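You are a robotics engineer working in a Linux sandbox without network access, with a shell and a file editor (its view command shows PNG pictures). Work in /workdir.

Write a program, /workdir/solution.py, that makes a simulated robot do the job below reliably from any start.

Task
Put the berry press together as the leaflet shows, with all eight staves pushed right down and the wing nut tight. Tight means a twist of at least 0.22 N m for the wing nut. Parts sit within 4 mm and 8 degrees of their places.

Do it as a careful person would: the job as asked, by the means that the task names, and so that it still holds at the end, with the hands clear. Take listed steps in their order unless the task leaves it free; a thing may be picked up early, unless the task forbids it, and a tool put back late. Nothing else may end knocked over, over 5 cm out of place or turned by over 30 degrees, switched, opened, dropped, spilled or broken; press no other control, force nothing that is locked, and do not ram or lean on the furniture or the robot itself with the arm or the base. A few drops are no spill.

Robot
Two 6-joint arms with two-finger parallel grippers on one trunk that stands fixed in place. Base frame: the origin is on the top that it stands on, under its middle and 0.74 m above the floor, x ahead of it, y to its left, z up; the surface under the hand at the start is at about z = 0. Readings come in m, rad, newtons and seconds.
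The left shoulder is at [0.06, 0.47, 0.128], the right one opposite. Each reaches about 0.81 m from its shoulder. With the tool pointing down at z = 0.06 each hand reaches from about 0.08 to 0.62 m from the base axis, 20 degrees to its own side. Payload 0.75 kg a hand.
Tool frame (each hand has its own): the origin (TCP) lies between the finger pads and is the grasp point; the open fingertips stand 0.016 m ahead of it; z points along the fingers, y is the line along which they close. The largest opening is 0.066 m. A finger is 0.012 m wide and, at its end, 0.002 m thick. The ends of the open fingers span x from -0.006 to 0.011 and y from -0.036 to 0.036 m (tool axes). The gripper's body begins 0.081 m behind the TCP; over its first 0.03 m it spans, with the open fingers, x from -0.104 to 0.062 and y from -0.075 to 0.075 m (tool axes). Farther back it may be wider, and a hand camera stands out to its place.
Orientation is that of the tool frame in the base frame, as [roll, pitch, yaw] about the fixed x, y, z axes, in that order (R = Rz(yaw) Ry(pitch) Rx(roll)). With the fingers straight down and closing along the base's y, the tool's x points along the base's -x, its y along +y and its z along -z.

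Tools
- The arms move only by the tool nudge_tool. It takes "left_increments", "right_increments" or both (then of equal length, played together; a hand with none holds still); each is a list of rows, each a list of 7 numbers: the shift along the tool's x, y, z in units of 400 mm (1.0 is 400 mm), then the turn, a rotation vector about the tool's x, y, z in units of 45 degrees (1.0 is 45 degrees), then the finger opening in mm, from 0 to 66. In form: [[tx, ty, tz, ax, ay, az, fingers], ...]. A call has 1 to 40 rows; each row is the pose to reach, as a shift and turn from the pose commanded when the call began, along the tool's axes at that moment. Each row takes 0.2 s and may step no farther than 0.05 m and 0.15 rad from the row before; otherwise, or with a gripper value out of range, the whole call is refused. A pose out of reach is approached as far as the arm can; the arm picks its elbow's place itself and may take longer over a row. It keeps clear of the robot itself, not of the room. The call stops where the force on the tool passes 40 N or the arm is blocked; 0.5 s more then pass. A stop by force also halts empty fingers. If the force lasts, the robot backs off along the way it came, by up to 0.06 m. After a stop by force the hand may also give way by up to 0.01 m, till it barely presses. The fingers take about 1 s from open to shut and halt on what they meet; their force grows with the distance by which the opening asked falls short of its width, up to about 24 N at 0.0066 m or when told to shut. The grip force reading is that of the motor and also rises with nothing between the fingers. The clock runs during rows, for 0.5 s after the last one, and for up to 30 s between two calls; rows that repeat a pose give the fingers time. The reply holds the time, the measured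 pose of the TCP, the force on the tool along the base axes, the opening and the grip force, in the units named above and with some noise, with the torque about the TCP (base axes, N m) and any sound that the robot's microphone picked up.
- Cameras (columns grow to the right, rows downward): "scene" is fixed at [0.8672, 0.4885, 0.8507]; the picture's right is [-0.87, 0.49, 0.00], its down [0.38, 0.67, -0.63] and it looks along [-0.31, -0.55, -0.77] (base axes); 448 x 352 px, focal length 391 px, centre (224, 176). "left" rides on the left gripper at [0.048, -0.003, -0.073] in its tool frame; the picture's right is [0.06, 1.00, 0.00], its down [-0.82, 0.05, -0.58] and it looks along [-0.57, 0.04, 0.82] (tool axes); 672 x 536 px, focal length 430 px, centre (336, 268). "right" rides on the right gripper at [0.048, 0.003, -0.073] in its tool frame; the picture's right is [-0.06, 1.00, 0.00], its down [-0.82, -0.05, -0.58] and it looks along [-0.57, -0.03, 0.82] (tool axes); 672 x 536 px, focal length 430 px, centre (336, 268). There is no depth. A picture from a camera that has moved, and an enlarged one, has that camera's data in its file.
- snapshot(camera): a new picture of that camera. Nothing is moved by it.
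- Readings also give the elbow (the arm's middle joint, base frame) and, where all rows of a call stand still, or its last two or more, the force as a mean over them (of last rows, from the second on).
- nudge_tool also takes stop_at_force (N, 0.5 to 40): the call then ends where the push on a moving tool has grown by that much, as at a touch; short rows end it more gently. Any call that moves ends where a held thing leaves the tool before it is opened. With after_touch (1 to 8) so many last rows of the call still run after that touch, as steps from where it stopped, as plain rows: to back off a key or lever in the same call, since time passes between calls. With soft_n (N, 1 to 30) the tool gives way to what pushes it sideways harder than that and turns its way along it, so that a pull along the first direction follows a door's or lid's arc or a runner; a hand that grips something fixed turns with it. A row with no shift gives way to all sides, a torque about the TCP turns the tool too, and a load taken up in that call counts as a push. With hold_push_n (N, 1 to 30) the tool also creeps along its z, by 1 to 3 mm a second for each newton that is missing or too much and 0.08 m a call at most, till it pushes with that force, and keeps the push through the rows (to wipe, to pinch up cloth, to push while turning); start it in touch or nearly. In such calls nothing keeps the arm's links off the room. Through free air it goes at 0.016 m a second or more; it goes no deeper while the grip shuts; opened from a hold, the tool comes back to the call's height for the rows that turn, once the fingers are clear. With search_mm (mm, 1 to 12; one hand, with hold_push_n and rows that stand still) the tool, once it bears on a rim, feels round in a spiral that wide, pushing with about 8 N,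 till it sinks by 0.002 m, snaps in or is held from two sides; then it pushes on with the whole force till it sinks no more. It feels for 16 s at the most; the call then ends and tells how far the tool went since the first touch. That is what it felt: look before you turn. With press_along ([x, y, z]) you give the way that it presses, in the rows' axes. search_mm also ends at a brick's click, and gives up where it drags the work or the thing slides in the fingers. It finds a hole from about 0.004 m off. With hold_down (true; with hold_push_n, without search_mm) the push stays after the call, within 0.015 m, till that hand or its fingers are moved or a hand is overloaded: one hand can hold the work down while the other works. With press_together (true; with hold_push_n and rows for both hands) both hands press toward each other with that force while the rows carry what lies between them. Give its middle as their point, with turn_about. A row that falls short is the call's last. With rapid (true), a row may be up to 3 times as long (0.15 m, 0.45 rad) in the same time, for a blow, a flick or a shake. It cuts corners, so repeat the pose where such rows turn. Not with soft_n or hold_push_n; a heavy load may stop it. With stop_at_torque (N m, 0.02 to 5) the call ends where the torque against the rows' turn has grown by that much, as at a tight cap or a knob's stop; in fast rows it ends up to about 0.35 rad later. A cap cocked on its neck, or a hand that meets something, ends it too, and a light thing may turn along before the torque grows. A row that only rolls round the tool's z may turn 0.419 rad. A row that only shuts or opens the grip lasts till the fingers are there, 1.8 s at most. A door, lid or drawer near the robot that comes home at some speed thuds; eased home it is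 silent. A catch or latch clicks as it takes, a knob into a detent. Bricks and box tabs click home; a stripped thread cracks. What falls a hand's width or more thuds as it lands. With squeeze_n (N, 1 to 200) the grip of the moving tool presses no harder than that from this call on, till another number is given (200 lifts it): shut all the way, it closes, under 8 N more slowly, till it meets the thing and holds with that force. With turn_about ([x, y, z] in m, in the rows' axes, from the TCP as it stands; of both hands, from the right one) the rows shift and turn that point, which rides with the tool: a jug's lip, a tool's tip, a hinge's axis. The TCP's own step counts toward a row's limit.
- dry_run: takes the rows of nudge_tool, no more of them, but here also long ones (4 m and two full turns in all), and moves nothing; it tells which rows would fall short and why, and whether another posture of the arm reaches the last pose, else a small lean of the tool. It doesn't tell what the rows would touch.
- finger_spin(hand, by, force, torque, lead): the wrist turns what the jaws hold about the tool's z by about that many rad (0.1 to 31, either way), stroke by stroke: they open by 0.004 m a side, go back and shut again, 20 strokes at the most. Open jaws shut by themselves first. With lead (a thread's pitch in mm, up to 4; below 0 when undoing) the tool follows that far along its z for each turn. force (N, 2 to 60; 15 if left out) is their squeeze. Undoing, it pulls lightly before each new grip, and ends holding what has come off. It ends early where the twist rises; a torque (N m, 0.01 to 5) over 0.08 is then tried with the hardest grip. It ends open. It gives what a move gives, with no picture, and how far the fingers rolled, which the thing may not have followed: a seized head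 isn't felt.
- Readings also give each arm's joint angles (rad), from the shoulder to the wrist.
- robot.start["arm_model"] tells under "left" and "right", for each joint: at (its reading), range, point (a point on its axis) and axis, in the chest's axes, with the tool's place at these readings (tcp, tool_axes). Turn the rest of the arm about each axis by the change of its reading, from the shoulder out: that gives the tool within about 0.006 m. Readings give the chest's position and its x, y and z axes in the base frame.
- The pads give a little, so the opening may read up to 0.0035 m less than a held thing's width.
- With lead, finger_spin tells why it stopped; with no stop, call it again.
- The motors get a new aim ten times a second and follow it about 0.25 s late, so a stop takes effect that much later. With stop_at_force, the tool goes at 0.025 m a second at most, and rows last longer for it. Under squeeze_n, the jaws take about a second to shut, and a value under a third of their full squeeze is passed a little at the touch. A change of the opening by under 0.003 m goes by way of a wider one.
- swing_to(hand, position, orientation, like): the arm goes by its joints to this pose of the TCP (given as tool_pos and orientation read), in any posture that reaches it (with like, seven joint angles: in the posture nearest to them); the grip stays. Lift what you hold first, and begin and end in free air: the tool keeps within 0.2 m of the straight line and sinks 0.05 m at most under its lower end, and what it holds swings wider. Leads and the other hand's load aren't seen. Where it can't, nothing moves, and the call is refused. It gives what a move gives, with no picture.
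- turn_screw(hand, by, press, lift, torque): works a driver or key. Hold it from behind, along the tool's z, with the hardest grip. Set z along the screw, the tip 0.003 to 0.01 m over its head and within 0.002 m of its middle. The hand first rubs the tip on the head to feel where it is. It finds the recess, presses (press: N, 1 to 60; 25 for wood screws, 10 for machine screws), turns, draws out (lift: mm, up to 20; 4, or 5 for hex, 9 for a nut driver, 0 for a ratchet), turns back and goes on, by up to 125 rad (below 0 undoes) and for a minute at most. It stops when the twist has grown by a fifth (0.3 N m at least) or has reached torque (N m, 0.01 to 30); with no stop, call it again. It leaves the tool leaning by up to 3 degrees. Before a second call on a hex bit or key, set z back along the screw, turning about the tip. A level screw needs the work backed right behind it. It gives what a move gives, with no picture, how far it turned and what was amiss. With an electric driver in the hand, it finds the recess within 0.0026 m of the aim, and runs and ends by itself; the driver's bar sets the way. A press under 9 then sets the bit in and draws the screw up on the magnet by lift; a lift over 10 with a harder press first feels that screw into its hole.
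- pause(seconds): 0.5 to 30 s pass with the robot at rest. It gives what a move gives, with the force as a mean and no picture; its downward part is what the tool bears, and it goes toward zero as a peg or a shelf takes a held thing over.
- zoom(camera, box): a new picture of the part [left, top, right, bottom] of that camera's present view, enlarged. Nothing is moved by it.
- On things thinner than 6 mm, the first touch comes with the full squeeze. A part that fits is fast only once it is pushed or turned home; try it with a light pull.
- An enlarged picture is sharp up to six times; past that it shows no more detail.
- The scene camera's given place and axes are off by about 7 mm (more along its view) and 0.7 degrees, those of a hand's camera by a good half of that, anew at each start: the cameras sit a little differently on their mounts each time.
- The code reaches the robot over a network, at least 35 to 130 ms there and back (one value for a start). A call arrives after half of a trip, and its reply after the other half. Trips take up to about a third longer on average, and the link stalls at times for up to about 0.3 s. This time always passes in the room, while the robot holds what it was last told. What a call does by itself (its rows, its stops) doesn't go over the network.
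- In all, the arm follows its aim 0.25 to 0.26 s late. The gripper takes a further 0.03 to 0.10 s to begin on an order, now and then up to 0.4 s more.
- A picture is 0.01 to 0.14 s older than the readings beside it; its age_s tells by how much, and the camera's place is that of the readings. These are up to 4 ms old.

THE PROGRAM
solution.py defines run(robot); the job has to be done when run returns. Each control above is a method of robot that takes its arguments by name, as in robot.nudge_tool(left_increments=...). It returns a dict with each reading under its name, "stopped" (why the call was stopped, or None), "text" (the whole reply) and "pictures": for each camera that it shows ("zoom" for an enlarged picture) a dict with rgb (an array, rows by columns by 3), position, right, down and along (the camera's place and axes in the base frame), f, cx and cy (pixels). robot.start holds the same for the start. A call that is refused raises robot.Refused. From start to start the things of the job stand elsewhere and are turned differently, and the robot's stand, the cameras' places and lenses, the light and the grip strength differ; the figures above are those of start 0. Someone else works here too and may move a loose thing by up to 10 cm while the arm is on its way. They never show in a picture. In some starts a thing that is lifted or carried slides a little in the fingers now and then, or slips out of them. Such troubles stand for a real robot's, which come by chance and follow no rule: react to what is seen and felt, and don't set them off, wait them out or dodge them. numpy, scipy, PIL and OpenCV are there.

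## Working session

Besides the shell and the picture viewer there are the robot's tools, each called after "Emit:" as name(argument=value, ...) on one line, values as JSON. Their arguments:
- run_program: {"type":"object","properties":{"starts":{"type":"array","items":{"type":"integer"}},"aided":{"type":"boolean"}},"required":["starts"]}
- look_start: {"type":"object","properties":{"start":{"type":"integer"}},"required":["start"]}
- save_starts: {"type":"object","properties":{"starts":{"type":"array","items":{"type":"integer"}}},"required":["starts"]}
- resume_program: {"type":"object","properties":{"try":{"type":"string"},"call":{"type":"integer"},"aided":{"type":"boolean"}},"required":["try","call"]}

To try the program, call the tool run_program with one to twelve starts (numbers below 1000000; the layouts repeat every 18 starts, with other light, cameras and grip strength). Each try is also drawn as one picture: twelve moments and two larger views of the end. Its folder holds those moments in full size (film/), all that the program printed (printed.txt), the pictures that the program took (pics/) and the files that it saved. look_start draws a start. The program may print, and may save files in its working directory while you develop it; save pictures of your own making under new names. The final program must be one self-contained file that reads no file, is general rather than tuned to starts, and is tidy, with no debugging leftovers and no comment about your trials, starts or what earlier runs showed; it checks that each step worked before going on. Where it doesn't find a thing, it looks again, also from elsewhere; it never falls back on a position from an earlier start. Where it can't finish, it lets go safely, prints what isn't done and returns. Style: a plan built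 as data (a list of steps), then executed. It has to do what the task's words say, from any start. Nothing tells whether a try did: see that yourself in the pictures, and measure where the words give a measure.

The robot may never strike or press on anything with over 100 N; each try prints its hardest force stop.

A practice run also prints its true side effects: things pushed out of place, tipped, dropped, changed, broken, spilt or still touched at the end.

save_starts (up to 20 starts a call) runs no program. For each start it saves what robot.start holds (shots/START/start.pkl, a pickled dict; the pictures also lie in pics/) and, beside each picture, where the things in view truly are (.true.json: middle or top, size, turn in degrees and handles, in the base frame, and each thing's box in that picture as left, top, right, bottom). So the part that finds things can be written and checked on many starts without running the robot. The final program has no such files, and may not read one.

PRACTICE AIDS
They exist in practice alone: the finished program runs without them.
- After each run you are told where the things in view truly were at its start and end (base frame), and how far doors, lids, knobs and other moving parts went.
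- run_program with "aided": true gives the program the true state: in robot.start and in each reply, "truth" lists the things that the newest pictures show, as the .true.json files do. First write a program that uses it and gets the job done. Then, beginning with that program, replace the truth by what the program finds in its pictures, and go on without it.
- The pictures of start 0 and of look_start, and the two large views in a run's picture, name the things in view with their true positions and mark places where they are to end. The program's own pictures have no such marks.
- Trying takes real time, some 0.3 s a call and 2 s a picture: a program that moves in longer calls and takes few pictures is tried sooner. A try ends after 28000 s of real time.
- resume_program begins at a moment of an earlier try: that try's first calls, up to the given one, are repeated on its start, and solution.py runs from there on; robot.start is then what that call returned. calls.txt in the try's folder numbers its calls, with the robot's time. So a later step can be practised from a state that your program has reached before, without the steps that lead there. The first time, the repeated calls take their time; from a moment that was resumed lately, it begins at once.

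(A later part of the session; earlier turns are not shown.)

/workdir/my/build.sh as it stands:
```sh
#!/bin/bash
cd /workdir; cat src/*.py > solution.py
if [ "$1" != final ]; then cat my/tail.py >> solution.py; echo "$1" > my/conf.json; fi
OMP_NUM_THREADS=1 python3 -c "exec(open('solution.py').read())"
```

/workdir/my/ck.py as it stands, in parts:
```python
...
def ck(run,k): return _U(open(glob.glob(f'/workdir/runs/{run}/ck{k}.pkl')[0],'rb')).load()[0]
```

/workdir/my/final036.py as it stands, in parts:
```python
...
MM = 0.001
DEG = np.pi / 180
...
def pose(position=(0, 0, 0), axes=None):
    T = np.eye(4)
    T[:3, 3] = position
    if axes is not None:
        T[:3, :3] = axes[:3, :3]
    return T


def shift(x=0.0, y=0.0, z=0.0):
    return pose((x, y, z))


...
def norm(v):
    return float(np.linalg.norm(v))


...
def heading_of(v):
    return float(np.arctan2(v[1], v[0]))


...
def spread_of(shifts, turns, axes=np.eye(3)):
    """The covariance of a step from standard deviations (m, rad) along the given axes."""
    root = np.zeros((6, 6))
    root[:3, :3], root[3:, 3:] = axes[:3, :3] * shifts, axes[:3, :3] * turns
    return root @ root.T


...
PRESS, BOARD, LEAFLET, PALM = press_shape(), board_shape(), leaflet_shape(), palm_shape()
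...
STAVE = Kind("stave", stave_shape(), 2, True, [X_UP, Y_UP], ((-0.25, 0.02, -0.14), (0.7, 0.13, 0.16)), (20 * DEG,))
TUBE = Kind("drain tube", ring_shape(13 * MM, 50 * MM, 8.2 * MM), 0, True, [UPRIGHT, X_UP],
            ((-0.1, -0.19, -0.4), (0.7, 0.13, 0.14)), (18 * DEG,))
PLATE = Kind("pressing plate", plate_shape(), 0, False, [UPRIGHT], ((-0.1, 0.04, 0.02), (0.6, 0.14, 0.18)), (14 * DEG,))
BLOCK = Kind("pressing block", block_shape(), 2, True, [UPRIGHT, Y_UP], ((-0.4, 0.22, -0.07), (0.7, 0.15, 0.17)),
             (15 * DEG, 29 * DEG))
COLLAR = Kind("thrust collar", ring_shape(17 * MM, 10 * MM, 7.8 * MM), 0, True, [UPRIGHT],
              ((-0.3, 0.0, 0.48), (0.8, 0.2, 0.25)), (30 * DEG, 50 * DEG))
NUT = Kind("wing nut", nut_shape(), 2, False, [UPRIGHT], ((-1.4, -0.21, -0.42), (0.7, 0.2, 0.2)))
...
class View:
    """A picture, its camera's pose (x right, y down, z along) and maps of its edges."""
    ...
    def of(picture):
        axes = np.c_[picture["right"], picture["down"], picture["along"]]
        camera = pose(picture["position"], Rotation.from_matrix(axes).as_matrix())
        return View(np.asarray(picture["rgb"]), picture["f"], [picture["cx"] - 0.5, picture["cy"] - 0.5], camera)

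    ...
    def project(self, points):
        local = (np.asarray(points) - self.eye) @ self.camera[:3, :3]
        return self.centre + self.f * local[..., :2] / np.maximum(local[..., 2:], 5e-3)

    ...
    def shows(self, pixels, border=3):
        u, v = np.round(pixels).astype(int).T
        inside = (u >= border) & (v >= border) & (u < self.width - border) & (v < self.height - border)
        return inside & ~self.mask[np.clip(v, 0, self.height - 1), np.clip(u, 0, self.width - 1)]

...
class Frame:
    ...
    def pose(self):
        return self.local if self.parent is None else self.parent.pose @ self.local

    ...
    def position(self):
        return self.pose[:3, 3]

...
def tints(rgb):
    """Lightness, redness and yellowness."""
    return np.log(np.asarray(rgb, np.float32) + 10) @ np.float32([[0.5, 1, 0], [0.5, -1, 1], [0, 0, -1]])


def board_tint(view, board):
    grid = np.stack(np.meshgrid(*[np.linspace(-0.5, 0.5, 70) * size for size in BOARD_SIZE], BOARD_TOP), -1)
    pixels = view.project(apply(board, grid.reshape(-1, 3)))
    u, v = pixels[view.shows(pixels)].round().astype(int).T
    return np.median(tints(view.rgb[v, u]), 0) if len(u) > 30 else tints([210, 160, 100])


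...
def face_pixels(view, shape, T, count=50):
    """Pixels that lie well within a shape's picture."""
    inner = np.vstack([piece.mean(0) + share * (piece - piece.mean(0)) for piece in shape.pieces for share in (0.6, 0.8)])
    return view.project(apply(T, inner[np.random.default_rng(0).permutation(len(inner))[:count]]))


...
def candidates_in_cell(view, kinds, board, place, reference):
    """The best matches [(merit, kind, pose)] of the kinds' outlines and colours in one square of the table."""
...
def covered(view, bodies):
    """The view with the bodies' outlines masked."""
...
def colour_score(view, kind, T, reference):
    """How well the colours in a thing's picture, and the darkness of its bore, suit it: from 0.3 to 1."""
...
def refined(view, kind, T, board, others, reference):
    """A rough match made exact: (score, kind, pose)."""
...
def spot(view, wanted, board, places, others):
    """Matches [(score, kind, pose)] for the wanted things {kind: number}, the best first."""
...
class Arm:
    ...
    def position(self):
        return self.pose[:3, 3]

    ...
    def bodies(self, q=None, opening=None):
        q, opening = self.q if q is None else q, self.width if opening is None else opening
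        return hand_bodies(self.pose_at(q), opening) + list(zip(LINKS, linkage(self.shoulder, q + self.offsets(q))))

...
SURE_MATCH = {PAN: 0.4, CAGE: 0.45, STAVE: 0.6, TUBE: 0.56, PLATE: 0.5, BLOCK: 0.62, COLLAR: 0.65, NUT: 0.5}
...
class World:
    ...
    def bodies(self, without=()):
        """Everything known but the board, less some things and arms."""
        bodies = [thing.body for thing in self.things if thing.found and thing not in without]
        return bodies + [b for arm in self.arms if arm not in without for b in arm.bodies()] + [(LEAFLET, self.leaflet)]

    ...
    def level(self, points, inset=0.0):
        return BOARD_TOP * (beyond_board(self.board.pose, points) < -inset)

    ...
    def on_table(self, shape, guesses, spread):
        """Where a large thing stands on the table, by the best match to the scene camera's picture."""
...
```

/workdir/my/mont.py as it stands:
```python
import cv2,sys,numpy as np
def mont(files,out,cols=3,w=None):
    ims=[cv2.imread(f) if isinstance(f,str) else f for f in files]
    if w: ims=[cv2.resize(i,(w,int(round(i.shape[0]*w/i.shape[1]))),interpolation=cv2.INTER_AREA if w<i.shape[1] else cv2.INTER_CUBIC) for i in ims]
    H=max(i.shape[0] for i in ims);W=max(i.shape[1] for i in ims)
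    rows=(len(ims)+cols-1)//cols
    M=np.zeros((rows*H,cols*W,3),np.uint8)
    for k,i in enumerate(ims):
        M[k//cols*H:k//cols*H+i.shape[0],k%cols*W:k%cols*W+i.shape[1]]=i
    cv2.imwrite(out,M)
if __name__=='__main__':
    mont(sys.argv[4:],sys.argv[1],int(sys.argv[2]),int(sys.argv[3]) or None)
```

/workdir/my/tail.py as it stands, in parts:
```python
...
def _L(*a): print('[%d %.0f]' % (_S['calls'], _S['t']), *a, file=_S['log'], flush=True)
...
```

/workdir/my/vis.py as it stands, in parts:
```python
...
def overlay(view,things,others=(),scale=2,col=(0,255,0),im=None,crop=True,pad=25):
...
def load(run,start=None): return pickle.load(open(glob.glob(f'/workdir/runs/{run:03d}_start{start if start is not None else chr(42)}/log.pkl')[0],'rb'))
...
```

```bash
cd /workdir; cat my/vis.py | head -40; cat runs/036_start100/pics/021_left.json; echo; cat runs/036_start100/pics/1010_zoom.json; echo; sed -n 1,110p src/d_vision.py
```

```text
import glob,pickle,sys,numpy as np,cv2,time
np.set_printoptions(precision=4,suppress=True,linewidth=170)
for f in sorted(glob.glob('/workdir/src/*.py')): exec(compile(open(f).read(),f,'exec'))
sys.path.insert(0,'/workdir/my')
from mont import mont
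def overlay(view,things,others=(),scale=2,col=(0,255,0),im=None,crop=True,pad=25):
    if im is None: im=cv2.resize(np.ascontiguousarray(view.rgb[...,::-1]),None,fx=scale,fy=scale,interpolation=cv2.INTER_CUBIC)
    allp=[]
    for k,(s,T) in enumerate(things):
        _,px,n,_=visible_edges(view,s,T,[*others,*things[:k],*things[k+1:]])
        for p in px: cv2.circle(im,tuple(np.round(((p+.5)*scale-.5)*16).astype(int).tolist()),14,col,-1,cv2.LINE_AA,4)
        allp.append(px)
    allp=np.vstack(allp)
    if crop and len(allp):
        a=np.maximum((allp.min(0)-pad)*scale,0).astype(int);b=((allp.max(0)+pad)*scale).astype(int)
        im=im[a[1]:b[1],a[0]:b[0]]
    return im
def load(run,start=None): return pickle.load(open(glob.glob(f'/workdir/runs/{run:03d}_start{start if start is not None else chr(42)}/log.pkl')[0],'rb'))
def mosaic(st):
    d=pickle.load(open(f'/workdir/shots/{st}/start.pkl','rb')); b=View.of(d['pictures']['scene'])
    M=cv2.imread(f'/workdir/shots/{st}/mosaic.png')[...,::-1].copy(); mask=np.zeros(M.shape[:2],bool)
    for k in range(1,4): mask[k*352-3:k*352+3]=1; mask[:,k*448-3:k*448+3]=1
    return View(M,b.f*4,(b.centre+.5)*4-.5,b.camera,mask),d
def truths(st):
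    import json
    T={}
    for c in('scene','left','right'):
        for t in json.load(open(f'/workdir/shots/{st}/pics/000_{c}.true.json'))['things']:
            if t['centre'] not in [u['centre'] for u in T.setdefault(t['name'],[])]: T[t['name']].append(t)
    return T
def pan_pose(t): return pose([*t['centre'][:2],.014],turn(EZ,t['yaw']*DEG))@shift(y=.0115)
{"position": [0.3648, 0.2178, 0.2935], "right": [0.5896, 0.8076, 0.0031], "down": [0.6982, -0.5116, 0.5008], "along": [0.4061, -0.2932, -0.8656], "f": 430.2, "cx": 336.0, "cy": 268.0, "age_s": 0.044}
{"position": [0.8293, 0.5472, 0.7689], "right": [-0.8199, 0.5724, 0.0], "down": [0.3877, 0.5553, -0.7358], "along": [-0.4212, -0.6033, -0.6772], "f": 1564.9, "cx": 448.0, "cy": 0.0, "age_s": 0.087}


# ---------------------------------------------------------------- fitting shapes to pictures

BINS = 12
EDGE_CONTRAST = 0.016


class View:
    """A picture, its camera's pose (x right, y down, z along) and maps of its edges."""

    def __init__(self, rgb, f, centre, camera, mask=None):
        self.rgb, self.f, self.centre, self.camera = rgb, f, np.asarray(centre, float), camera
        self.height, self.width = rgb.shape[:2]
        self.mask = np.zeros(rgb.shape[:2], bool) if mask is None else mask
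        self.slopes, self.maps = None, {}

    @staticmethod
    def of(picture):
        axes = np.c_[picture["right"], picture["down"], picture["along"]]
        camera = pose(picture["position"], Rotation.from_matrix(axes).as_matrix())
        return View(np.asarray(picture["rgb"]), picture["f"], [picture["cx"] - 0.5, picture["cy"] - 0.5], camera)

    def part(self, pixels, border, shrink=1):
        """The part of the picture round some pixels, or None if there is next to nothing of it."""
        size = [self.width, self.height]
        low = np.clip(np.floor(pixels.min(0) - border), 0, size).astype(int)
        count = (np.clip(np.ceil(pixels.max(0) + border), 0, size).astype(int) - low) // shrink
        if count.min() < 12:
            return None
        window = np.s_[low[1]:low[1] + count[1] * shrink, low[0]:low[0] + count[0] * shrink]
        rgb = cv2.resize(self.rgb[window], count.tolist(), interpolation=cv2.INTER_AREA)
        mask = self.mask[window].reshape(count[1], shrink, count[0], shrink).any((1, 3))
        return View(rgb, self.f / shrink, (self.centre - low + 0.5) / shrink - 0.5, self.camera, mask)

    @property
    def eye(self):
        return self.camera[:3, 3]

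    def project(self, points):
        local = (np.asarray(points) - self.eye) @ self.camera[:3, :3]
        return self.centre + self.f * local[..., :2] / np.maximum(local[..., 2:], 5e-3)

    def on_level(self, pixels, z):
        xy = (np.asarray(pixels, float) - self.centre) / self.f
        rays = np.concatenate([xy, np.ones(xy.shape[:-1] + (1,))], -1) @ self.camera[:3, :3].T
        return self.eye + rays * (z - self.eye[2]) / np.minimum(rays[..., 2:], -1e-3)

    def shows(self, pixels, border=3):
        u, v = np.round(pixels).astype(int).T
        inside = (u >= border) & (v >= border) & (u < self.width - border) & (v < self.height - border)
        return inside & ~self.mask[np.clip(v, 0, self.height - 1), np.clip(u, 0, self.width - 1)]

    def pixel_rates(self, points):
        """How the pixels of points change as the points move: n x 2 x 3."""
        axes = self.camera[:3, :3]
        local = (points - self.eye) @ axes
        z = local[:, 2, None, None]
        return self.f / z * (axes.T[:2] - local[:, :2, None] / z * axes.T[2])

    def gradients(self):
        """Each colour's slopes along the rows and columns, as shares of its brightness nearby."""
        if self.slopes is None:
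            colour = cv2.GaussianBlur(self.rgb.astype(np.float32), (0, 0), 0.9)
            gain = 0.125 / (cv2.blur(colour, (21, 21)) + 30) * ~self.mask[..., None]
            self.slopes = cv2.Sobel(colour, cv2.CV_32F, 1, 0) * gain, cv2.Sobel(colour, cv2.CV_32F, 0, 1) * gain
        return self.slopes

    def edge_maps(self, blur):
        """For each direction, how much each pixel lies near an edge of that direction (0 to 255)."""
        if 0 not in self.maps:
            gx, gy = self.gradients()
            xx, yy, xy = (np.einsum("ijk,ijk->ij", a, b) / 3 for a, b in ((gx, gx), (gy, gy), (gx, gy)))
            size = np.sqrt(xx + yy)
            across = 0.5 * np.arctan2(2 * xy, xx - yy)
            v, u = np.indices(size.shape, np.float32)
            du, dv = np.cos(across), np.sin(across)
            beside = [cv2.remap(size, u + s * du, v + s * dv, cv2.INTER_LINEAR) for s in (-1, 1)]
            ridge = size >= np.maximum(*beside)
            strength = 255 * size[ridge] ** 2 / (size[ridge] ** 2 + EDGE_CONTRAST ** 2)
            off = wrap(across[ridge] - np.arange(BINS)[:, None] * np.pi / BINS, np.pi)
            self.maps[0] = np.zeros((BINS, *size.shape), np.uint8)
            self.maps[0][:, ridge] = strength * np.exp(-0.5 * (off / 0.22) ** 2)
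        if blur not in self.maps:
            disc = cv2.getStructuringElement(cv2.MORPH_ELLIPSE, (2 * (blur // 2) + 1,) * 2)
            self.maps[blur] = np.array([cv2.GaussianBlur(cv2.dilate(m, disc), (0, 0), 0.5 + 0.4 * blur)
                                        for m in self.maps[0]])
        return self.maps[blur]

    def edges_across(self, pixels, normals, reach):
        """Along each normal, the offset and strength of the edge that best continues it."""
        steps = np.arange(-reach - 1, reach + 1.01, 0.5, dtype=np.float32)
        u, v = (pixels[:, :, None] + normals[:, :, None] * steps).astype(np.float32).transpose(1, 0, 2)
        gx, gy = (cv2.remap(g, u, v, cv2.INTER_LINEAR) for g in self.gradients())
        nx, ny = normals[:, 0, None, None], normals[:, 1, None, None]
        size = np.sqrt(((gx * nx + gy * ny) ** 2).mean(2))
        slant = np.sqrt(((gx * ny - gy * nx) ** 2).mean(2))
        left, mid, right = size[:, :-2], size[:, 1:-1], size[:, 2:]
        peak = (mid >= left) & (mid > right) & (slant[:, 1:-1] < 0.6 * mid)
        strength = peak * mid ** 2 / (mid ** 2 + EDGE_CONTRAST ** 2)
        best = np.argmax(strength * np.exp(-0.5 * (steps[1:-1] / (0.6 * reach)) ** 2), 1)
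        rows = np.arange(len(best))
        a, b, c = left[rows, best], mid[rows, best], right[rows, best]
        fine = np.clip(0.5 * (a - c) / np.minimum(a - 2 * b + c, -1e-9), -1, 1)
        return steps[1:-1][best] + 0.5 * fine, strength[rows, best]


def unhidden(points, eye, others):
    """Which points none of the other bodies [(shape, pose)] hides from the eye."""
    keep = np.ones(len(points), bool)
```

```bash
cd /workdir/my; cat > t100.py <<'E'
from vis import *
import json
R='/workdir/runs/036_start100/pics/'
def pic(n,R=R):
    d=json.load(open(R+n+'.json')); d['rgb']=cv2.imread(R+n+'.png')[...,::-1].copy(); return View.of(d)
def board_of(v):
    w=SimpleNamespace(overview=v,arms=[],scene=SimpleNamespace(pose=v.camera))
    g=[shift(x, y) for x in np.arange(0.42, 0.63, 0.04) for y in np.arange(-0.1, 0.11, 0.05)]
    return World.on_table(w,BOARD,g,spread_of(np.array([20, 25, 10]) * MM, np.array([0.6, 0.6, 2.5]) * DEG))
if __name__=='__main__':
    sc=pic('028_scene'); board=board_of(sc); print(board[:3,3]); ref=board_tint(sc,board); print('ref',ref)
    P=np.array([.349,.291,.02]); ims=[]
    names=sorted((f.split('/')[-1][:-4] for f in glob.glob(R+'*.png')),key=lambda n:int(n.split('_')[0]))
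    for n in names:
        k=int(n.split('_')[0])
        if 'scene' in n or 'right' in n or 56<k<330 or k>520: continue
        v=pic(n); px=v.project([P])
        if (P-v.eye)@v.camera[:3,2]<.03 or not v.shows(px,40)[0]: continue
        r=ref if 'zoom' in n else board_tint(v,board)
        c=sorted(candidates_in_cell(v,[STAVE],board,P*[1,1,.7],r),key=lambda c:-c[0])[:4]
        if not c: print(n,'no cand'); continue
        s,_,T=max((refined(v,STAVE,x[2],board,[],r) for x in c),key=lambda m:m[0])
        fp=face_pixels(v,STAVE.shape,T); u,w=fp[v.shows(fp)].round().astype(int).T
        print(n,'merit %.2f score %.2f colour %.2f'%(c[0][0],s,colour_score(v,STAVE,T,r)),T[:3,3],'tint',(np.median(tints(v.rgb[w,u]),0)-r).round(2),'ref',r.round(2))
        ims.append(cv2.resize(overlay(v,[(STAVE.shape,T)],scale=1,crop=False),(336,268)))
    ims=ims[:12]+[ims[0]*0]*(12-len(ims)); cv2.imwrite('a.png',np.vstack([np.hstack(ims[k:k+4]) for k in(0,4,8)]))
E
OMP_NUM_THREADS=1 python3 t100.py
```

```text
[ 0.4495 -0.0549  0.    ]
ref [4.9954 0.3445 0.5299]
000_left merit 0.71 score 0.73 colour 1.00 [0.3522 0.232  0.0208] tint [-0.46  0.03 -0.08] ref [4.9  0.39 0.56]
```

```bash
cd /workdir/my; cat > t100b.py <<'E'
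from t100 import *
P=np.array([.349,.291,.02])
names=sorted((f.split('/')[-1][:-4] for f in glob.glob(R+'*.png')),key=lambda n:int(n.split('_')[0]))
out=[]
for n in names:
    k=int(n.split('_')[0])
    if 'left' not in n or 110<k<370 or k>620: continue
    v=pic(n); out.append('%s %s'%(n[:-5],v.project([P])[0].round()))
print('; '.join(out))
sc=pic('028_scene')
def mos(ks):
    M=cv2.resize(sc.rgb,None,fx=4,fy=4,interpolation=cv2.INTER_CUBIC); mask=np.ones(M.shape[:2],bool)
    for k in ks:
        v=pic('%03d_zoom'%k); u,w=np.round((sc.centre+.5)*4-.5-v.centre).astype(int)
        M[w:w+352,u:u+448]=v.rgb; mask[w+3:w+349,u+3:u+445]=False
    return View(M,sc.f*4,(sc.centre+.5)*4-.5,sc.camera,mask)
m=mos(range(29,42)); u,w=m.project([P])[0].astype(int)
a=cv2.resize(m.rgb[w-170:w+98,u-220:u+116,::-1],None,fx=2,fy=2,interpolation=cv2.INTER_CUBIC)
b=[cv2.resize(pic(n).rgb[...,::-1],(336,268)) for n in('021_left','044_left','046_left','049_left')]
cv2.imwrite('a.png',np.hstack([a,np.vstack([np.hstack(b[:2]),np.hstack(b[2:])])]))
board=board_of(sc); r=board_tint(m,board)
w=SimpleNamespace(board=SimpleNamespace(pose=board)); w.level=lambda *a:World.level(w,*a)
cells=World.cells(w)
for c in cells:
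    if np.abs(c-P)[:2].max()<.12:
        print('cell',c)
        for x in sorted(candidates_in_cell(m,[STAVE],board,c,r),key=lambda c:-c[0])[:5]:
            if norm(x[2][:3,3]-P)<.03:
                s,_,T=refined(m,STAVE,x[2],board,[],r); print('  %.2f'%x[0],x[2][:3,3],'score %.2f colour %.2f'%(s,colour_score(m,STAVE,T,r)),T[:3,3],T[2,:3].round(2))
E
OMP_NUM_THREADS=1 python3 t100b.py
```

```text
000 [471. 144.]; 021 [ 436. -115.]; 044 [ 418. -119.]; 046 [ 275. -103.]; 049 [ 560. -216.]; 051 [401.  24.]; 054 [ 247. -514.]; 070 [267.  34.]; 072 [  58. -647.]; 083 [ 871. -836.]; 085 [  6206. -21313.]; 088 [547. -65.]; 090 [ 446. -537.]; 382 [265.  36.]; 384 [  55. -633.]; 393 [ 876. -881.]; 395 [  5908. -21406.]; 397 [539. -58.]; 399 [ 430. -509.]; 442 [404.  26.]; 444 [ 253. -498.]; 457 [266.  36.]; 459 [  48. -639.]; 468 [ 884. -870.]; 470 [  5767. -21682.]; 472 [543. -58.]; 474 [ 432. -529.]; 519 [402.  26.]; 521 [ 251. -504.]; 534 [264.  37.]; 536 [  47. -634.]; 545 [ 867. -868.]; 547 [  6087. -21368.]; 549 [542. -58.]; 551 [ 431. -522.]; 594 [401.  25.]; 596 [ 253. -503.]; 609 [263.  33.]; 611 [  50. -638.]; 619 [ 874. -876.]
cell [0.2439 0.2295 0.007 ]
cell [0.2422 0.3445 0.007 ]
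cell [0.3589 0.2313 0.014 ]
cell [0.3572 0.3463 0.007 ]
  0.35 [0.3239 0.2749 0.0187] score 0.60 colour 1.00 [0.3214 0.2774 0.0189] [ 0.95 -0.31  0.06]
```

View /workdir/my/a.png

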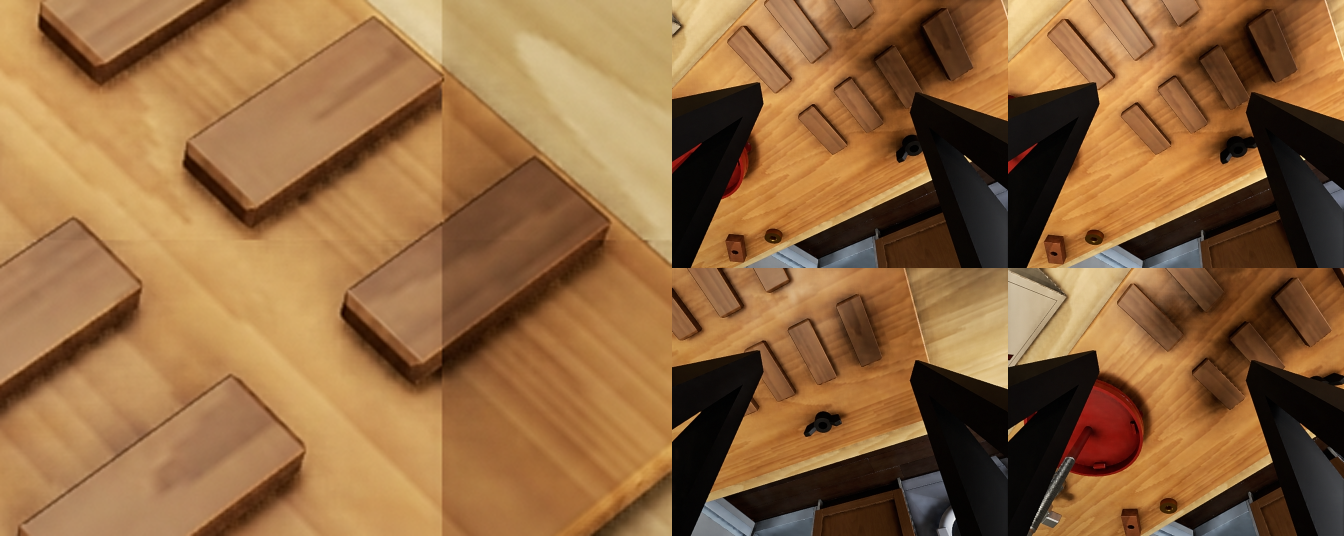

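```bash
cd /workdir/my; cat > t100c.py <<'E'
from t100 import *
P=np.array([.325,.277,.02])
sc=pic('028_scene')
def mos(ks):
    M=cv2.resize(sc.rgb,None,fx=4,fy=4,interpolation=cv2.INTER_CUBIC); mask=np.ones(M.shape[:2],bool)
    for k in ks:
        v=pic('%03d_zoom'%k); u,w=np.round((sc.centre+.5)*4-.5-v.centre).astype(int)
        if abs(v.f/sc.f-4)>.01: continue
        M[w:w+352,u:u+448]=v.rgb; mask[w+3:w+349,u+3:u+445]=False
    return View(M,sc.f*4,(sc.centre+.5)*4-.5,sc.camera,mask)
board=board_of(sc)
w=SimpleNamespace(board=SimpleNamespace(pose=board)); w.level=lambda *a:World.level(w,*a)
cells=World.cells(w)
if __name__=='__main__':
  ims=[]
  for ks in (range(29,42),range(1018,1031)):
    m=covered(mos(ks),[]); r=board_tint(m,board); print(r)
    for c in cells:
        if np.abs(c-P)[:2].max()<.12:
            for x in sorted(candidates_in_cell(m,[STAVE],board,c,r),key=lambda c:-c[0]):
                if norm(x[2][:3,3]-P)<.015:
                    s,_,T=refined(m,STAVE,x[2],board,[],r); print('  %.2f'%x[0],x[2][:3,3],x[2][2,:3].round(2),'score %.2f colour %.2f'%(s,colour_score(m,STAVE,T,r)),T[:3,3],T[2,:3].round(2))
                    ims.append(cv2.resize(overlay(m,[(STAVE.shape,T)]),(360,320)))
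  print([(round(s,2),T[:3,3].round(3)) for s,_,T in spot(m,{STAVE:1},board,cells,[])])
  ims=ims[:8]+[ims[0]*0]*(8-len(ims)); cv2.imwrite('a.png',np.vstack([np.hstack(ims[k:k+4]) for k in(0,4)]))
E
OMP_NUM_THREADS=1 python3 t100c.py; sed -n 110,237p ../src/d_vision.py
```

```text
[5.2174 0.254  0.4875]
  0.22 [0.3235 0.2645 0.021 ] [0. 1. 0.] score 0.30 colour 1.00 [0.3248 0.2627 0.0206] [-0.03  1.    0.08]
  0.46 [0.3204 0.2782 0.0195] [1. 0. 0.] score 0.64 colour 1.00 [0.3215 0.2799 0.0181] [1.   0.04 0.05]
  0.24 [0.3305 0.2679 0.028 ] [0. 1. 0.] score 0.29 colour 1.00 [0.3304 0.2663 0.0286] [-0.08  0.99  0.09]
  0.23 [0.3329 0.2792 0.028 ] [0. 1. 0.] score 0.35 colour 1.00 [0.3343 0.277  0.0282] [-0.  1. -0.]
  0.46 [0.3173 0.2779 0.0125] [1. 0. 0.] score 0.65 colour 1.00 [0.3177 0.2778 0.0125] [1.   0.02 0.05]
  0.32 [0.323  0.2772 0.0187] [ 0.94 -0.34  0.05] score 0.64 colour 1.00 [0.3222 0.2786 0.0189] [ 0.99 -0.13  0.04]
  0.30 [0.3302 0.2898 0.021 ] [0. 1. 0.] score 0.47 colour 1.00 [0.3281 0.2908 0.0222] [-0.09  0.99 -0.06]
  0.28 [0.3296 0.2742 0.021 ] [0. 1. 0.] score 0.39 colour 1.00 [0.3292 0.2753 0.0211] [ 0.09  1.   -0.02]
[5.2156 0.2619 0.5108]
  0.30 [0.3123 0.2756 0.0125] [1. 0. 0.] score 0.63 colour 1.00 [0.316  0.2768 0.0099] [1.   0.02 0.06]
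  0.24 [0.3235 0.2645 0.021 ] [0. 1. 0.] score 0.30 colour 1.00 [0.3248 0.2626 0.0206] [-0.03  1.    0.08]
  0.47 [0.3204 0.2782 0.0195] [1. 0. 0.] score 0.67 colour 1.00 [0.3223 0.2791 0.0192] [ 1.   -0.05  0.04]
  0.25 [0.3305 0.2679 0.028 ] [0. 1. 0.] score 0.29 colour 1.00 [0.3305 0.2656 0.0287] [-0.03  1.    0.09]
  0.45 [0.3173 0.2779 0.0125] [1. 0. 0.] score 0.63 colour 1.00 [0.3177 0.2778 0.0125] [1.   0.03 0.05]
  0.33 [0.3238 0.2733 0.0187] [ 0.94 -0.34  0.05] score 0.60 colour 1.00 [0.3213 0.2771 0.0186] [ 0.95 -0.31  0.06]
  0.30 [0.3311 0.2892 0.021 ] [0. 1. 0.] score 0.46 colour 1.00 [0.3295 0.2906 0.0217] [-0.09  1.   -0.02]
  0.29 [0.3296 0.2742 0.021 ] [0. 1. 0.] score 0.40 colour 1.00 [0.3293 0.2753 0.0211] [ 0.08  1.   -0.02]
[(0.67, array([0.322, 0.279, 0.019])), (0.41, array([0.39 , 0.338, 0.013])), (0.39, array([0.432, 0.314, 0.012])), (0.35, array([0.507, 0.342, 0.024])), (0.21, array([0.416, 0.395, 0.026]))]
    keep = np.ones(len(points), bool)
    rays = unit(points - eye)
    for shape, T in others:
        middle = apply(T, shape.middle) - eye
        near = keep & (middle @ middle - (rays @ middle) ** 2 < shape.radius ** 2)
        if near.any():
            back = inv(T)
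            keep[near] = ~shape.hides(apply(back, points[near]), apply(back, eye))
    return keep


def visible_edges(view, shape, T, others=(), most=700, clipped=True):
    """Edge points of a shape at T that the view shows, a few pixels apart: positions, pixels, normals and rates."""
    chosen = np.flatnonzero(shape.facing(apply(inv(T), view.eye)))
    chosen = chosen[(apply(T, shape.points[chosen]) - view.eye) @ view.camera[:3, 2] > 0.02]
    points = apply(T, shape.points[chosen])
    rates = view.pixel_rates(points)
    along = np.einsum("nij,nj->ni", rates, shape.strides[chosen] @ T[:3, :3].T)
    shares = np.minimum(1, np.linalg.norm(along, axis=1) / 2.2)
    if clipped:
        shares *= view.shows(view.project(points))
    keep = shape.lots[chosen] < shares * min(1, most / (shares.sum() + 1))
    keep[keep] = unhidden(points[keep], view.eye, [(shape, T), *others])
    return points[keep], view.project(points[keep]), unit(along[keep, ::-1] * [-1, 1]), rates[keep]


def direction_bins(normals):
    return np.round(np.arctan2(normals[:, 1], normals[:, 0]) / np.pi * BINS).astype(int) % BINS


def gather(view, bodies, step, origin, others):
    """Visible edge points of bodies that make a step about origin: pixels, normals and rates by the step."""
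    motion = pose(origin + step[:3], rot(step[3:])) @ pose(-origin)
    placed = [(shape, motion @ T) for shape, T in bodies]
    found = [visible_edges(view, shape, T, [*others, *placed[:k], *placed[k + 1:]])
             for k, (shape, T) in enumerate(placed)]
    points, pixels, normals, rates = (np.concatenate(part) for part in zip(*found))
    return pixels, normals, np.concatenate([rates, np.cross((points - origin - step[:3])[:, None], rates)], 2)


def search(view, pixels, normals, rates, count=2500):
    """A random search, from coarse to fine, for steps that lay edge points on the picture's edges.

    The rates are by a step of unit spread, and so are the steps that it returns.
    """
    random = np.random.default_rng(1)
    keep = random.permutation(len(pixels))[:260]
    pixels, bins, rates = pixels[keep].astype(np.float32) + 0.5, direction_bins(normals[keep]), rates[keep]
    stiffness = np.einsum("nia,nib->ab", rates, rates) / len(rates)
    flat = rates.reshape(-1, 6).T.astype(np.float32)

    def merit(tries, blur):
        u, v = (pixels + (tries.astype(np.float32) @ flat).reshape(len(tries), -1, 2)).transpose(2, 0, 1)
        u, v = np.clip(u, 0, view.width - 1).astype(np.int32), np.clip(v, 0, view.height - 1).astype(np.int32)
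        return view.edge_maps(blur)[bins, v, u].mean(1) / (255 if blur > 1 else 128) - 0.004 * (tries ** 2).sum(1)

    def distinct(tries, merits, apart, most):
        kept = []
        for k in np.argsort(-merits)[:300]:
            gaps = tries[kept] - tries[k]
            if np.all(np.einsum("na,ab,nb->n", gaps, stiffness, gaps) > apart ** 2):
                kept.append(k)
                if len(kept) == most:
                    break
        return tries[kept]

    width = np.sqrt(np.trace(stiffness))
    blurs = [b for b in (12, 6, 3, 1) if b <= max(3, width / 2)]
    tries = np.vstack([np.zeros(6), random.normal(size=(int(min(count, 60 * width ** 1.5)), 6))])
    for blur, most in zip(blurs, (24, 16, 10, 6)[-len(blurs):]):
        jitter = np.linalg.cholesky(np.linalg.inv(np.eye(6) * 2 + stiffness / (0.6 * blur + 0.5) ** 2))
        tries = distinct(tries, merit(tries, blur), blur, most)
        for scale in (1.5, 1.0, 0.6):
            more = tries[:, None] + random.normal(size=(len(tries), 50, 6)) @ jitter.T * scale
            more[:, 0] = tries
            merits = merit(more.reshape(-1, 6), blur).reshape(len(tries), -1)
            tries = more[np.arange(len(tries)), merits.argmax(1)]
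    return distinct(tries, merit(tries, 1), 1.5, 3 if width > 4 else 1)


@dataclass
class Fit:
    step: np.ndarray          # what the bodies have to move by
    spread: np.ndarray        # the covariance of that step
    score: float = 0.0        # how well their edges then lie on the picture's, from 0 to 1
    count: int = 0            # how many edge points are in view
    before: np.ndarray = None  # the covariance within which it was sought


def score_of(normals, strengths, gaps):
    """The share of edge points that lie on edges of the picture, with the worst direction counting half."""
    hits = strengths * np.exp(-0.5 * (gaps / 1.2) ** 2)
    every = normals.T @ normals + 2 * np.eye(2)
    matched = normals.T @ (normals * hits[:, None]) + 2 * hits.mean() * np.eye(2)
    return float(hits.mean() + np.linalg.eigvals(np.linalg.solve(every, matched)).real.min()) / 2


def polish(view, bodies, origin, spread, step, others):
    """Least squares on the distances between the bodies' edges and the picture's."""
    prior = np.linalg.inv(spread)
    for reach in (4, 3, 2, 2):
        pixels, normals, rates = gather(view, bodies, step, origin, others)
        if len(pixels) < 12:
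            return Fit(step, spread)
        gaps, strengths = view.edges_across(pixels, normals, reach)
        rows = np.einsum("ni,nia->na", normals, rates)
        change = np.zeros(6)
        for _ in range(4):
            left = gaps - rows @ change
            weights = strengths / (1 + (left / (0.35 * reach)) ** 2) ** 2 * min(0.5, 60 / len(gaps))
            information = rows.T @ (rows * weights[:, None])
            change = np.linalg.solve(information + prior, rows.T @ (weights * gaps) - prior @ step)
        step = np.concatenate([step[:3] + change[:3], rotvec(rot(change[3:]) @ rot(step[3:]))])
    return Fit(step, np.linalg.inv(information + prior), score_of(normals, strengths, left), len(gaps))


def fit(view, bodies, origin, spread, others=(), guess=np.zeros(6)):
    """Moves bodies [(shape, pose)] as one, within the spread of a step about origin, to match the view."""
    root = np.linalg.cholesky(spread)
    pixels, normals, rates = gather(view, bodies, guess, origin, others)
    if len(pixels) < 12:
        return Fit(np.zeros(6), spread)
    rates = rates @ root
    near = view.part(pixels, 25 + 3 * np.sqrt((rates ** 2).sum(2).max()))
    steps = guess + search(near, pixels + near.centre - view.centre, normals, rates) @ root.T
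    fits = [polish(near, bodies, origin, spread, step, others) for step in steps]
    most = max(f.count for f in fits) + 1
    return max(fits, key=lambda f: f.score * (f.count / most) ** 0.3 - 0.003 * f.step @ np.linalg.solve(spread, f.step))
```

View /workdir/my/a.png

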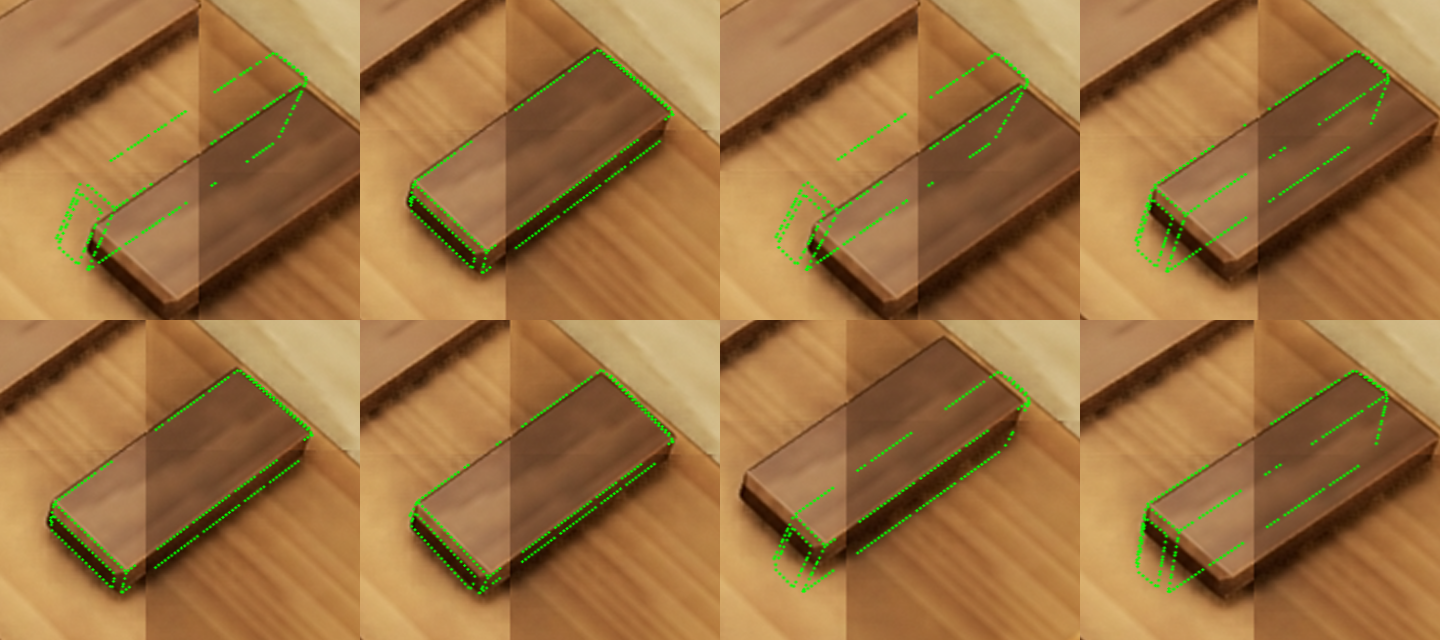

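```bash
cd /workdir; cat > my/x_spot.py <<'E'
if k==0:
    _spot0=spot
    def _sp(view,wanted,board,places,others,_f=_spot0):
        m=_f(view,wanted,board,places,others)
        _L('SPOT',view.rgb.shape,[(round(s,2),kk.name.split()[-1],T[:3,3].round(3).tolist()) for s,kk,T in m if s>.4])
        return m
    globals()['spot']=_sp
E
my/build.sh '{"until":1,"exec":"/workdir/my/x_spot.py"}'; cat my/ed.py; cat my/ck.py
```

```text
import glob
def sub(key,*pairs):
    p=glob.glob(f'/workdir/src/{key}_*.py')[0] if len(key)==1 else key
    s=open(p).read()
    for a,b in zip(pairs[::2],pairs[1::2]):
        assert s.count(a)==1,(p,s.count(a),a[:70])
        s=s.replace(a,b)
    open(p,'w').write(s)
def between(key,start,end,new):
    p=glob.glob(f'/workdir/src/{key}_*.py')[0] if len(key)==1 else key
    s=open(p).read(); assert s.count(start)==1,(s.count(start),start)
    i=s.index(start); j=s.index(end,i+len(start)) if end else len(s)
    open(p,'w').write(s[:i]+new+s[j:])
from vis import *
import pickle
class _Robot:
    class Refused(Exception): pass
_G=globals()
class _U(pickle.Unpickler):
    def persistent_load(s,p): return _Robot() if p[0]=='robot' else _G[p[1]] if p[0]=='g' else _G[p[1]].shape
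def ck(run,k): return _U(open(glob.glob(f'/workdir/runs/{run}/ck{k}.pkl')[0],'rb')).load()[0]
```

Emit:
run_program(starts=[100])

```text
start 100: the program ran to its end; ended at 2081 s after 1155 calls; force stops 0; side effects: none; picture: runs/037_start100/film.png
truly, at the start (base frame, m): press pan middle [0.388, -0.071, 0.1], turned 6.0 degrees; stave cage middle [0.375, -0.245, 0.044], turned 4.0 degrees; oak stave middle [0.473, 0.107, 0.02], turned 5.0 degrees; oak stave middle [0.471, 0.169, 0.02], turned 5.0 degrees; oak stave middle [0.47, 0.231, 0.02], turned 5.0 degrees; oak stave middle [0.469, 0.293, 0.02], turned 5.0 degrees; oak stave middle [0.353, 0.105, 0.02], turned 5.0 degrees; oak stave middle [0.351, 0.167, 0.02], turned 5.0 degrees; oak stave middle [0.35, 0.229, 0.02], turned 5.0 degrees; oak stave middle [0.349, 0.291, 0.02], turned 5.0 degrees; drain tube middle [0.323, -0.368, 0.039], turned -164.0 degrees; pressing plate middle [0.571, -0.422, 0.031], turned -175.0 degrees; pressing block middle [0.352, -0.476, 0.018], turned 135.0 degrees; pressing block middle [0.587, -0.215, 0.022], turned -43.0 degrees; thrust collar middle [0.604, -0.125, 0.019], turned 24.0 degrees; wing nut middle [0.566, 0.199, 0.028], turned 91.0 degrees
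truly, at the end (base frame, m): press pan middle [0.388, -0.071, 0.1], turned 6.0 degrees; stave cage middle [0.375, -0.245, 0.044], turned 4.0 degrees; oak stave middle [0.473, 0.107, 0.02], turned 5.0 degrees; oak stave middle [0.471, 0.169, 0.02], turned 5.0 degrees; oak stave middle [0.47, 0.231, 0.02], turned 5.0 degrees; oak stave middle [0.469, 0.293, 0.02], turned 5.0 degrees; oak stave middle [0.353, 0.105, 0.02], turned 5.0 degrees; oak stave middle [0.351, 0.167, 0.02], turned 5.0 degrees; oak stave middle [0.35, 0.229, 0.02], turned 5.0 degrees; oak stave middle [0.349, 0.291, 0.02], turned 5.0 degrees; drain tube middle [0.323, -0.368, 0.039], turned -164.0 degrees; pressing plate middle [0.571, -0.422, 0.031], turned -175.0 degrees; pressing block middle [0.352, -0.476, 0.018], turned 135.0 degrees; pressing block middle [0.587, -0.215, 0.022], turned -43.0 degrees; thrust collar middle [0.604, -0.125, 0.019], turned 24.0 degrees; wing nut middle [0.566, 0.199, 0.028], turned 91.0 degrees
find the parts: the stave is not to be found
find the parts: the stave is not to be found
find the parts: the stave is not to be found
find the parts: the stave is not to be found
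find the parts: the stave is not to be found
find the parts: the stave is not to be found
find the parts: the stave is not to be found
find the parts: the stave is not to be found
find the parts: the stave is not to be found
find the parts: the stave is not to be found
find the parts: the stave is not to be found
find the parts: the stave is not to be found
GAVE UP at find the parts
calls 1155 sim 2080 s real 2303 s cpu 569 s
```

```bash
cd /workdir; grep -n SPOT runs/037_start100/log.txt | grep 1792 | head -5 | cut -c1-1100; grep -n SPOT runs/037_start100/log.txt | grep -v 1792 | head -24 | cut -c1-200; head -3 runs/037_start100/log.txt | cut -c1-200; cd my; python3 - <<'E'
from ck import *
j=ck('037_start100','0x')
print('board',j.board.position,heading_of(j.board.pose[:,0])/DEG,'leaflet',j.leaflet[:3,3],heading_of(j.leaflet[:,0])/DEG)
for t in j.things: print(t.kind.name,t.found,t.position.round(3))
print(j.scene.pose)
E
```

```text
5:[16 14] SPOT (1408, 1792, 3) [(0.74, 'pan', [0.366, -0.069, 0.016]), (0.71, 'cage', [0.351, -0.257, 0.043])]
8:[16 14] SPOT (1408, 1792, 3) [(0.9, 'collar', [0.587, -0.14, 0.012]), (0.89, 'stave', [0.338, 0.097, 0.02]), (0.88, 'block', [0.569, -0.231, 0.016]), (0.87, 'stave', [0.337, 0.16, 0.02]), (0.86, 'stave', [0.459, 0.1, 0.021]), (0.84, 'tube', [0.3, -0.385, 0.032]), (0.81, 'nut', [0.551, 0.188, 0.016]), (0.8, 'stave', [0.458, 0.162, 0.02]), (0.76, 'plate', [0.551, -0.438, 0.025]), (0.72, 'stave', [0.336, 0.223, 0.019]), (0.71, 'block', [0.332, 0.284, 0.014]), (0.67, 'stave', [0.456, 0.286, 0.019]), (0.67, 'stave', [0.335, 0.283, 0.019]), (0.66, 'block', [0.33, -0.489, 0.014]), (0.64, 'stave', [0.457, 0.224, 0.019]), (0.56, 'stave', [0.334, 0.133, 0.021]), (0.51, 'stave', [0.357, 0.228, 0.032]), (0.51, 'tube', [0.281, -0.418, 0.016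]), (0.5, 'stave', [0.358, 0.167, 0.033]), (0.42, 'stave', [0.335, 0.069, 0.019])]
22:[16 14] SPOT (1408, 1792, 3) [(0.48, 'stave', [0.45, 0.346, 0.028]), (0.45, 'stave', [0.406, 0.345, 0.028])]
58:[36 62] SPOT (1408, 1792, 3) [(0.46, 'stave', [0.451, 0.351, 0.013]), (0.41, 'stave', [0.417, 0.35, 0.013])]
208:[112 206] SPOT (1408, 1792, 3) [(0.42, 'stave', [0.417, 0.351, 0.013])]
38:[18 45] SPOT (536, 672, 3) [(0.45, 'stave', [0.339, 0.134, 0.019])]
55:[21 55] SPOT (536, 672, 3) []
64:[38 72] SPOT (536, 672, 3) []
70:[40 76] SPOT (536, 672, 3) [(0.51, 'stave', [0.476, 0.365, 0.02]), (0.42, 'stave', [0.466, 0.394, 0.021])]
76:[42 81] SPOT (536, 672, 3) [(0.43, 'stave', [0.366, 0.058, 0.018])]
82:[44 85] SPOT (536, 672, 3) [(0.5, 'stave', [0.421, 0.317, 0.027])]
88:[46 89] SPOT (536, 672, 3) [(0.53, 'stave', [0.588, 0.319, 0.024]), (0.44, 'stave', [0.592, 0.344, 0.027])]
95:[49 98] SPOT (536, 672, 3) []
100:[51 103] SPOT (536, 672, 3) []
106:[53 108] SPOT (536, 672, 3) []
112:[55 113] SPOT (536, 672, 3) []
119:[58 123] SPOT (536, 672, 3) [(0.6, 'stave', [0.426, 0.323, 0.013]), (0.54, 'stave', [0.582, 0.325, 0.02]), (0.43, 'stave', [0.459, 0.403, 0.02])]
123:[60 127] SPOT (536, 672, 3) [(0.54, 'stave', [0.592, 0.326, 0.022]), (0.48, 'stave', [0.568, 0.326, 0.021]), (0.47, 'stave', [0.579, 0.359, 0.022])]
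130:[63 136] SPOT (536, 672, 3) []
136:[65 140] SPOT (536, 672, 3) []
143:[68 151] SPOT (536, 672, 3) []
148:[70 155] SPOT (536, 672, 3) [(0.5, 'stave', [0.732, 0.039, 0.029])]
154:[72 160] SPOT (536, 672, 3) [(0.54, 'stave', [0.345, 0.138, 0.016])]
160:[74 164] SPOT (536, 672, 3) []
166:[77 173] SPOT (536, 672, 3) [(0.48, 'stave', [0.49, -0.442, 0.013]), (0.46, 'stave', [0.453, -0.497, 0.014]), (0.4, 'stave', [0.503, -0.42, 0.021])]
170:[79 177] SPOT (536, 672, 3) [(0.47, 'stave', [0.485, -0.442, 0.012])]
176:[81 182] SPOT (536, 672, 3) []
182:[83 187] SPOT (536, 672, 3) []
189:[86 197] SPOT (536, 672, 3) []
[0 0] ==== step 0 find the parts
[0 0]   see#1 s>board 0.67 n320 [-1.2  2.4  6.6] [-0.1  0.3 -0.3] sd [33.3 33.1 13.2]
[2 8]   l 17 rows at [309. 500. 279.] err [-1.1  0.   0.6] 0.4° dq [-1. -8.  4.  0. -4. -0.] w66.1
board [ 0.4764 -0.046  -0.    ] 1.499191796141461 leaflet [ 0.2558 -0.1642  0.    ] -0.6370193902187884
pan True [ 0.393 -0.058  0.014]
cage True [ 0.382 -0.244  0.043]
stave True [0.357 0.107 0.019]
stave True [0.355 0.169 0.021]
stave True [0.477 0.11  0.019]
stave True [0.475 0.172 0.02 ]
stave True [0.353 0.231 0.02 ]
stave True [0.472 0.297 0.019]
stave True [0.474 0.234 0.019]
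stave False [0. 0. 0.]
drain tube True [ 0.331 -0.368  0.04 ]
pressing plate True [ 0.58  -0.42   0.032]
pressing block True [ 0.595 -0.213  0.022]
pressing block True [0.353 0.295 0.022]
thrust collar True [ 0.612 -0.122  0.019]
wing nut True [0.57  0.203 0.023]
[[-0.8291  0.391  -0.3995  0.8363]
 [ 0.5589  0.563  -0.6088  0.5654]
 [-0.0131 -0.7281 -0.6854  0.7707]
 [ 0.      0.      0.      1.    ]]
```

```bash
cd /workdir/my; nproc; ls ../shots/*/mosaic.png | wc -l; cat > rival.py <<'E'
from ck import *
from t100 import pic
import multiprocessing as mp
SM=[STAVE,TUBE,PLATE,BLOCK,COLLAR,NUT]
def one(run):
    R=f'/workdir/runs/{run}/pics/'; j=ck(run,1); sc=pic('000_scene',R)
    M=cv2.resize(sc.rgb,None,fx=4,fy=4,interpolation=cv2.INTER_CUBIC); mask=np.ones(M.shape[:2],bool); last=None
    for f in sorted(glob.glob(R+'0[012]?_zoom.png')):
        n=f.split('/')[-1][:-4]; k=int(n[:3])
        if last and k!=last+1: break
        last=k; v=pic(n,R); u,w=np.round((sc.centre+.5)*4-.5-v.centre).astype(int)
        M[w:w+352,u:u+448]=v.rgb; mask[w+3:w+349,u+3:u+445]=False
    m=View(M,sc.f*4,(sc.centre+.5)*4-.5,j.scene.pose,mask); out=[]
    for t in j.things:
        if t.kind not in SM: continue
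        known=j.bodies([t]); place=np.r_[t.position[:2],j.level(t.position)]
        ms=[x for x in spot(covered(m,known),{k:1 for k in SM},j.board.pose,[place],known) if norm(x[2][:3,3]-t.position)<.015]
        sco={k.name:max([s for s,kk,T in ms if kk is k],default=0) for k in SM}
        out.append((run,t.kind.name,sco))
    return out
if __name__=='__main__':
    runs=[r.split('/')[-1] for r in sorted(glob.glob('/workdir/runs/03[45]_*'))]
    res=sum(mp.Pool(8).map(one,runs),[])
    TH={k.name:SURE_MATCH[k] for k in SM}
    print(len(res))
    for run,k,s in res:
        for r,v in s.items():
            if r!=k and v>TH[r]-.03 and v>s[k]-.1: print(run,k,'%.2f'%s[k],'rival',r,'%.2f'%v)
    for k in TH: 
        d=np.array([s[k]-max(v for r,v in s.items() if r!=k) for _,kk,s in res if kk==k and s[k]>TH[k]]); print(k,len(d),np.percentile(d,[0,5,50]).round(2))
E
time OMP_NUM_THREADS=1 timeout 500 python3 rival.py
```

```text
2
18
336
034_start88 pressing block 0.73 rival stave 0.66
stave 192 [0.1  0.22 0.45]
drain tube 24 [0.26 0.32 0.5 ]
pressing plate 24 [0.23 0.29 0.45]
pressing block 48 [0.08 0.14 0.33]
thrust collar 20 [0.37 0.48 0.63]
wing nut 24 [0.44 0.45 0.55]
real	3m56.170s
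user	7m39.019s
sys	0m1.964s
```

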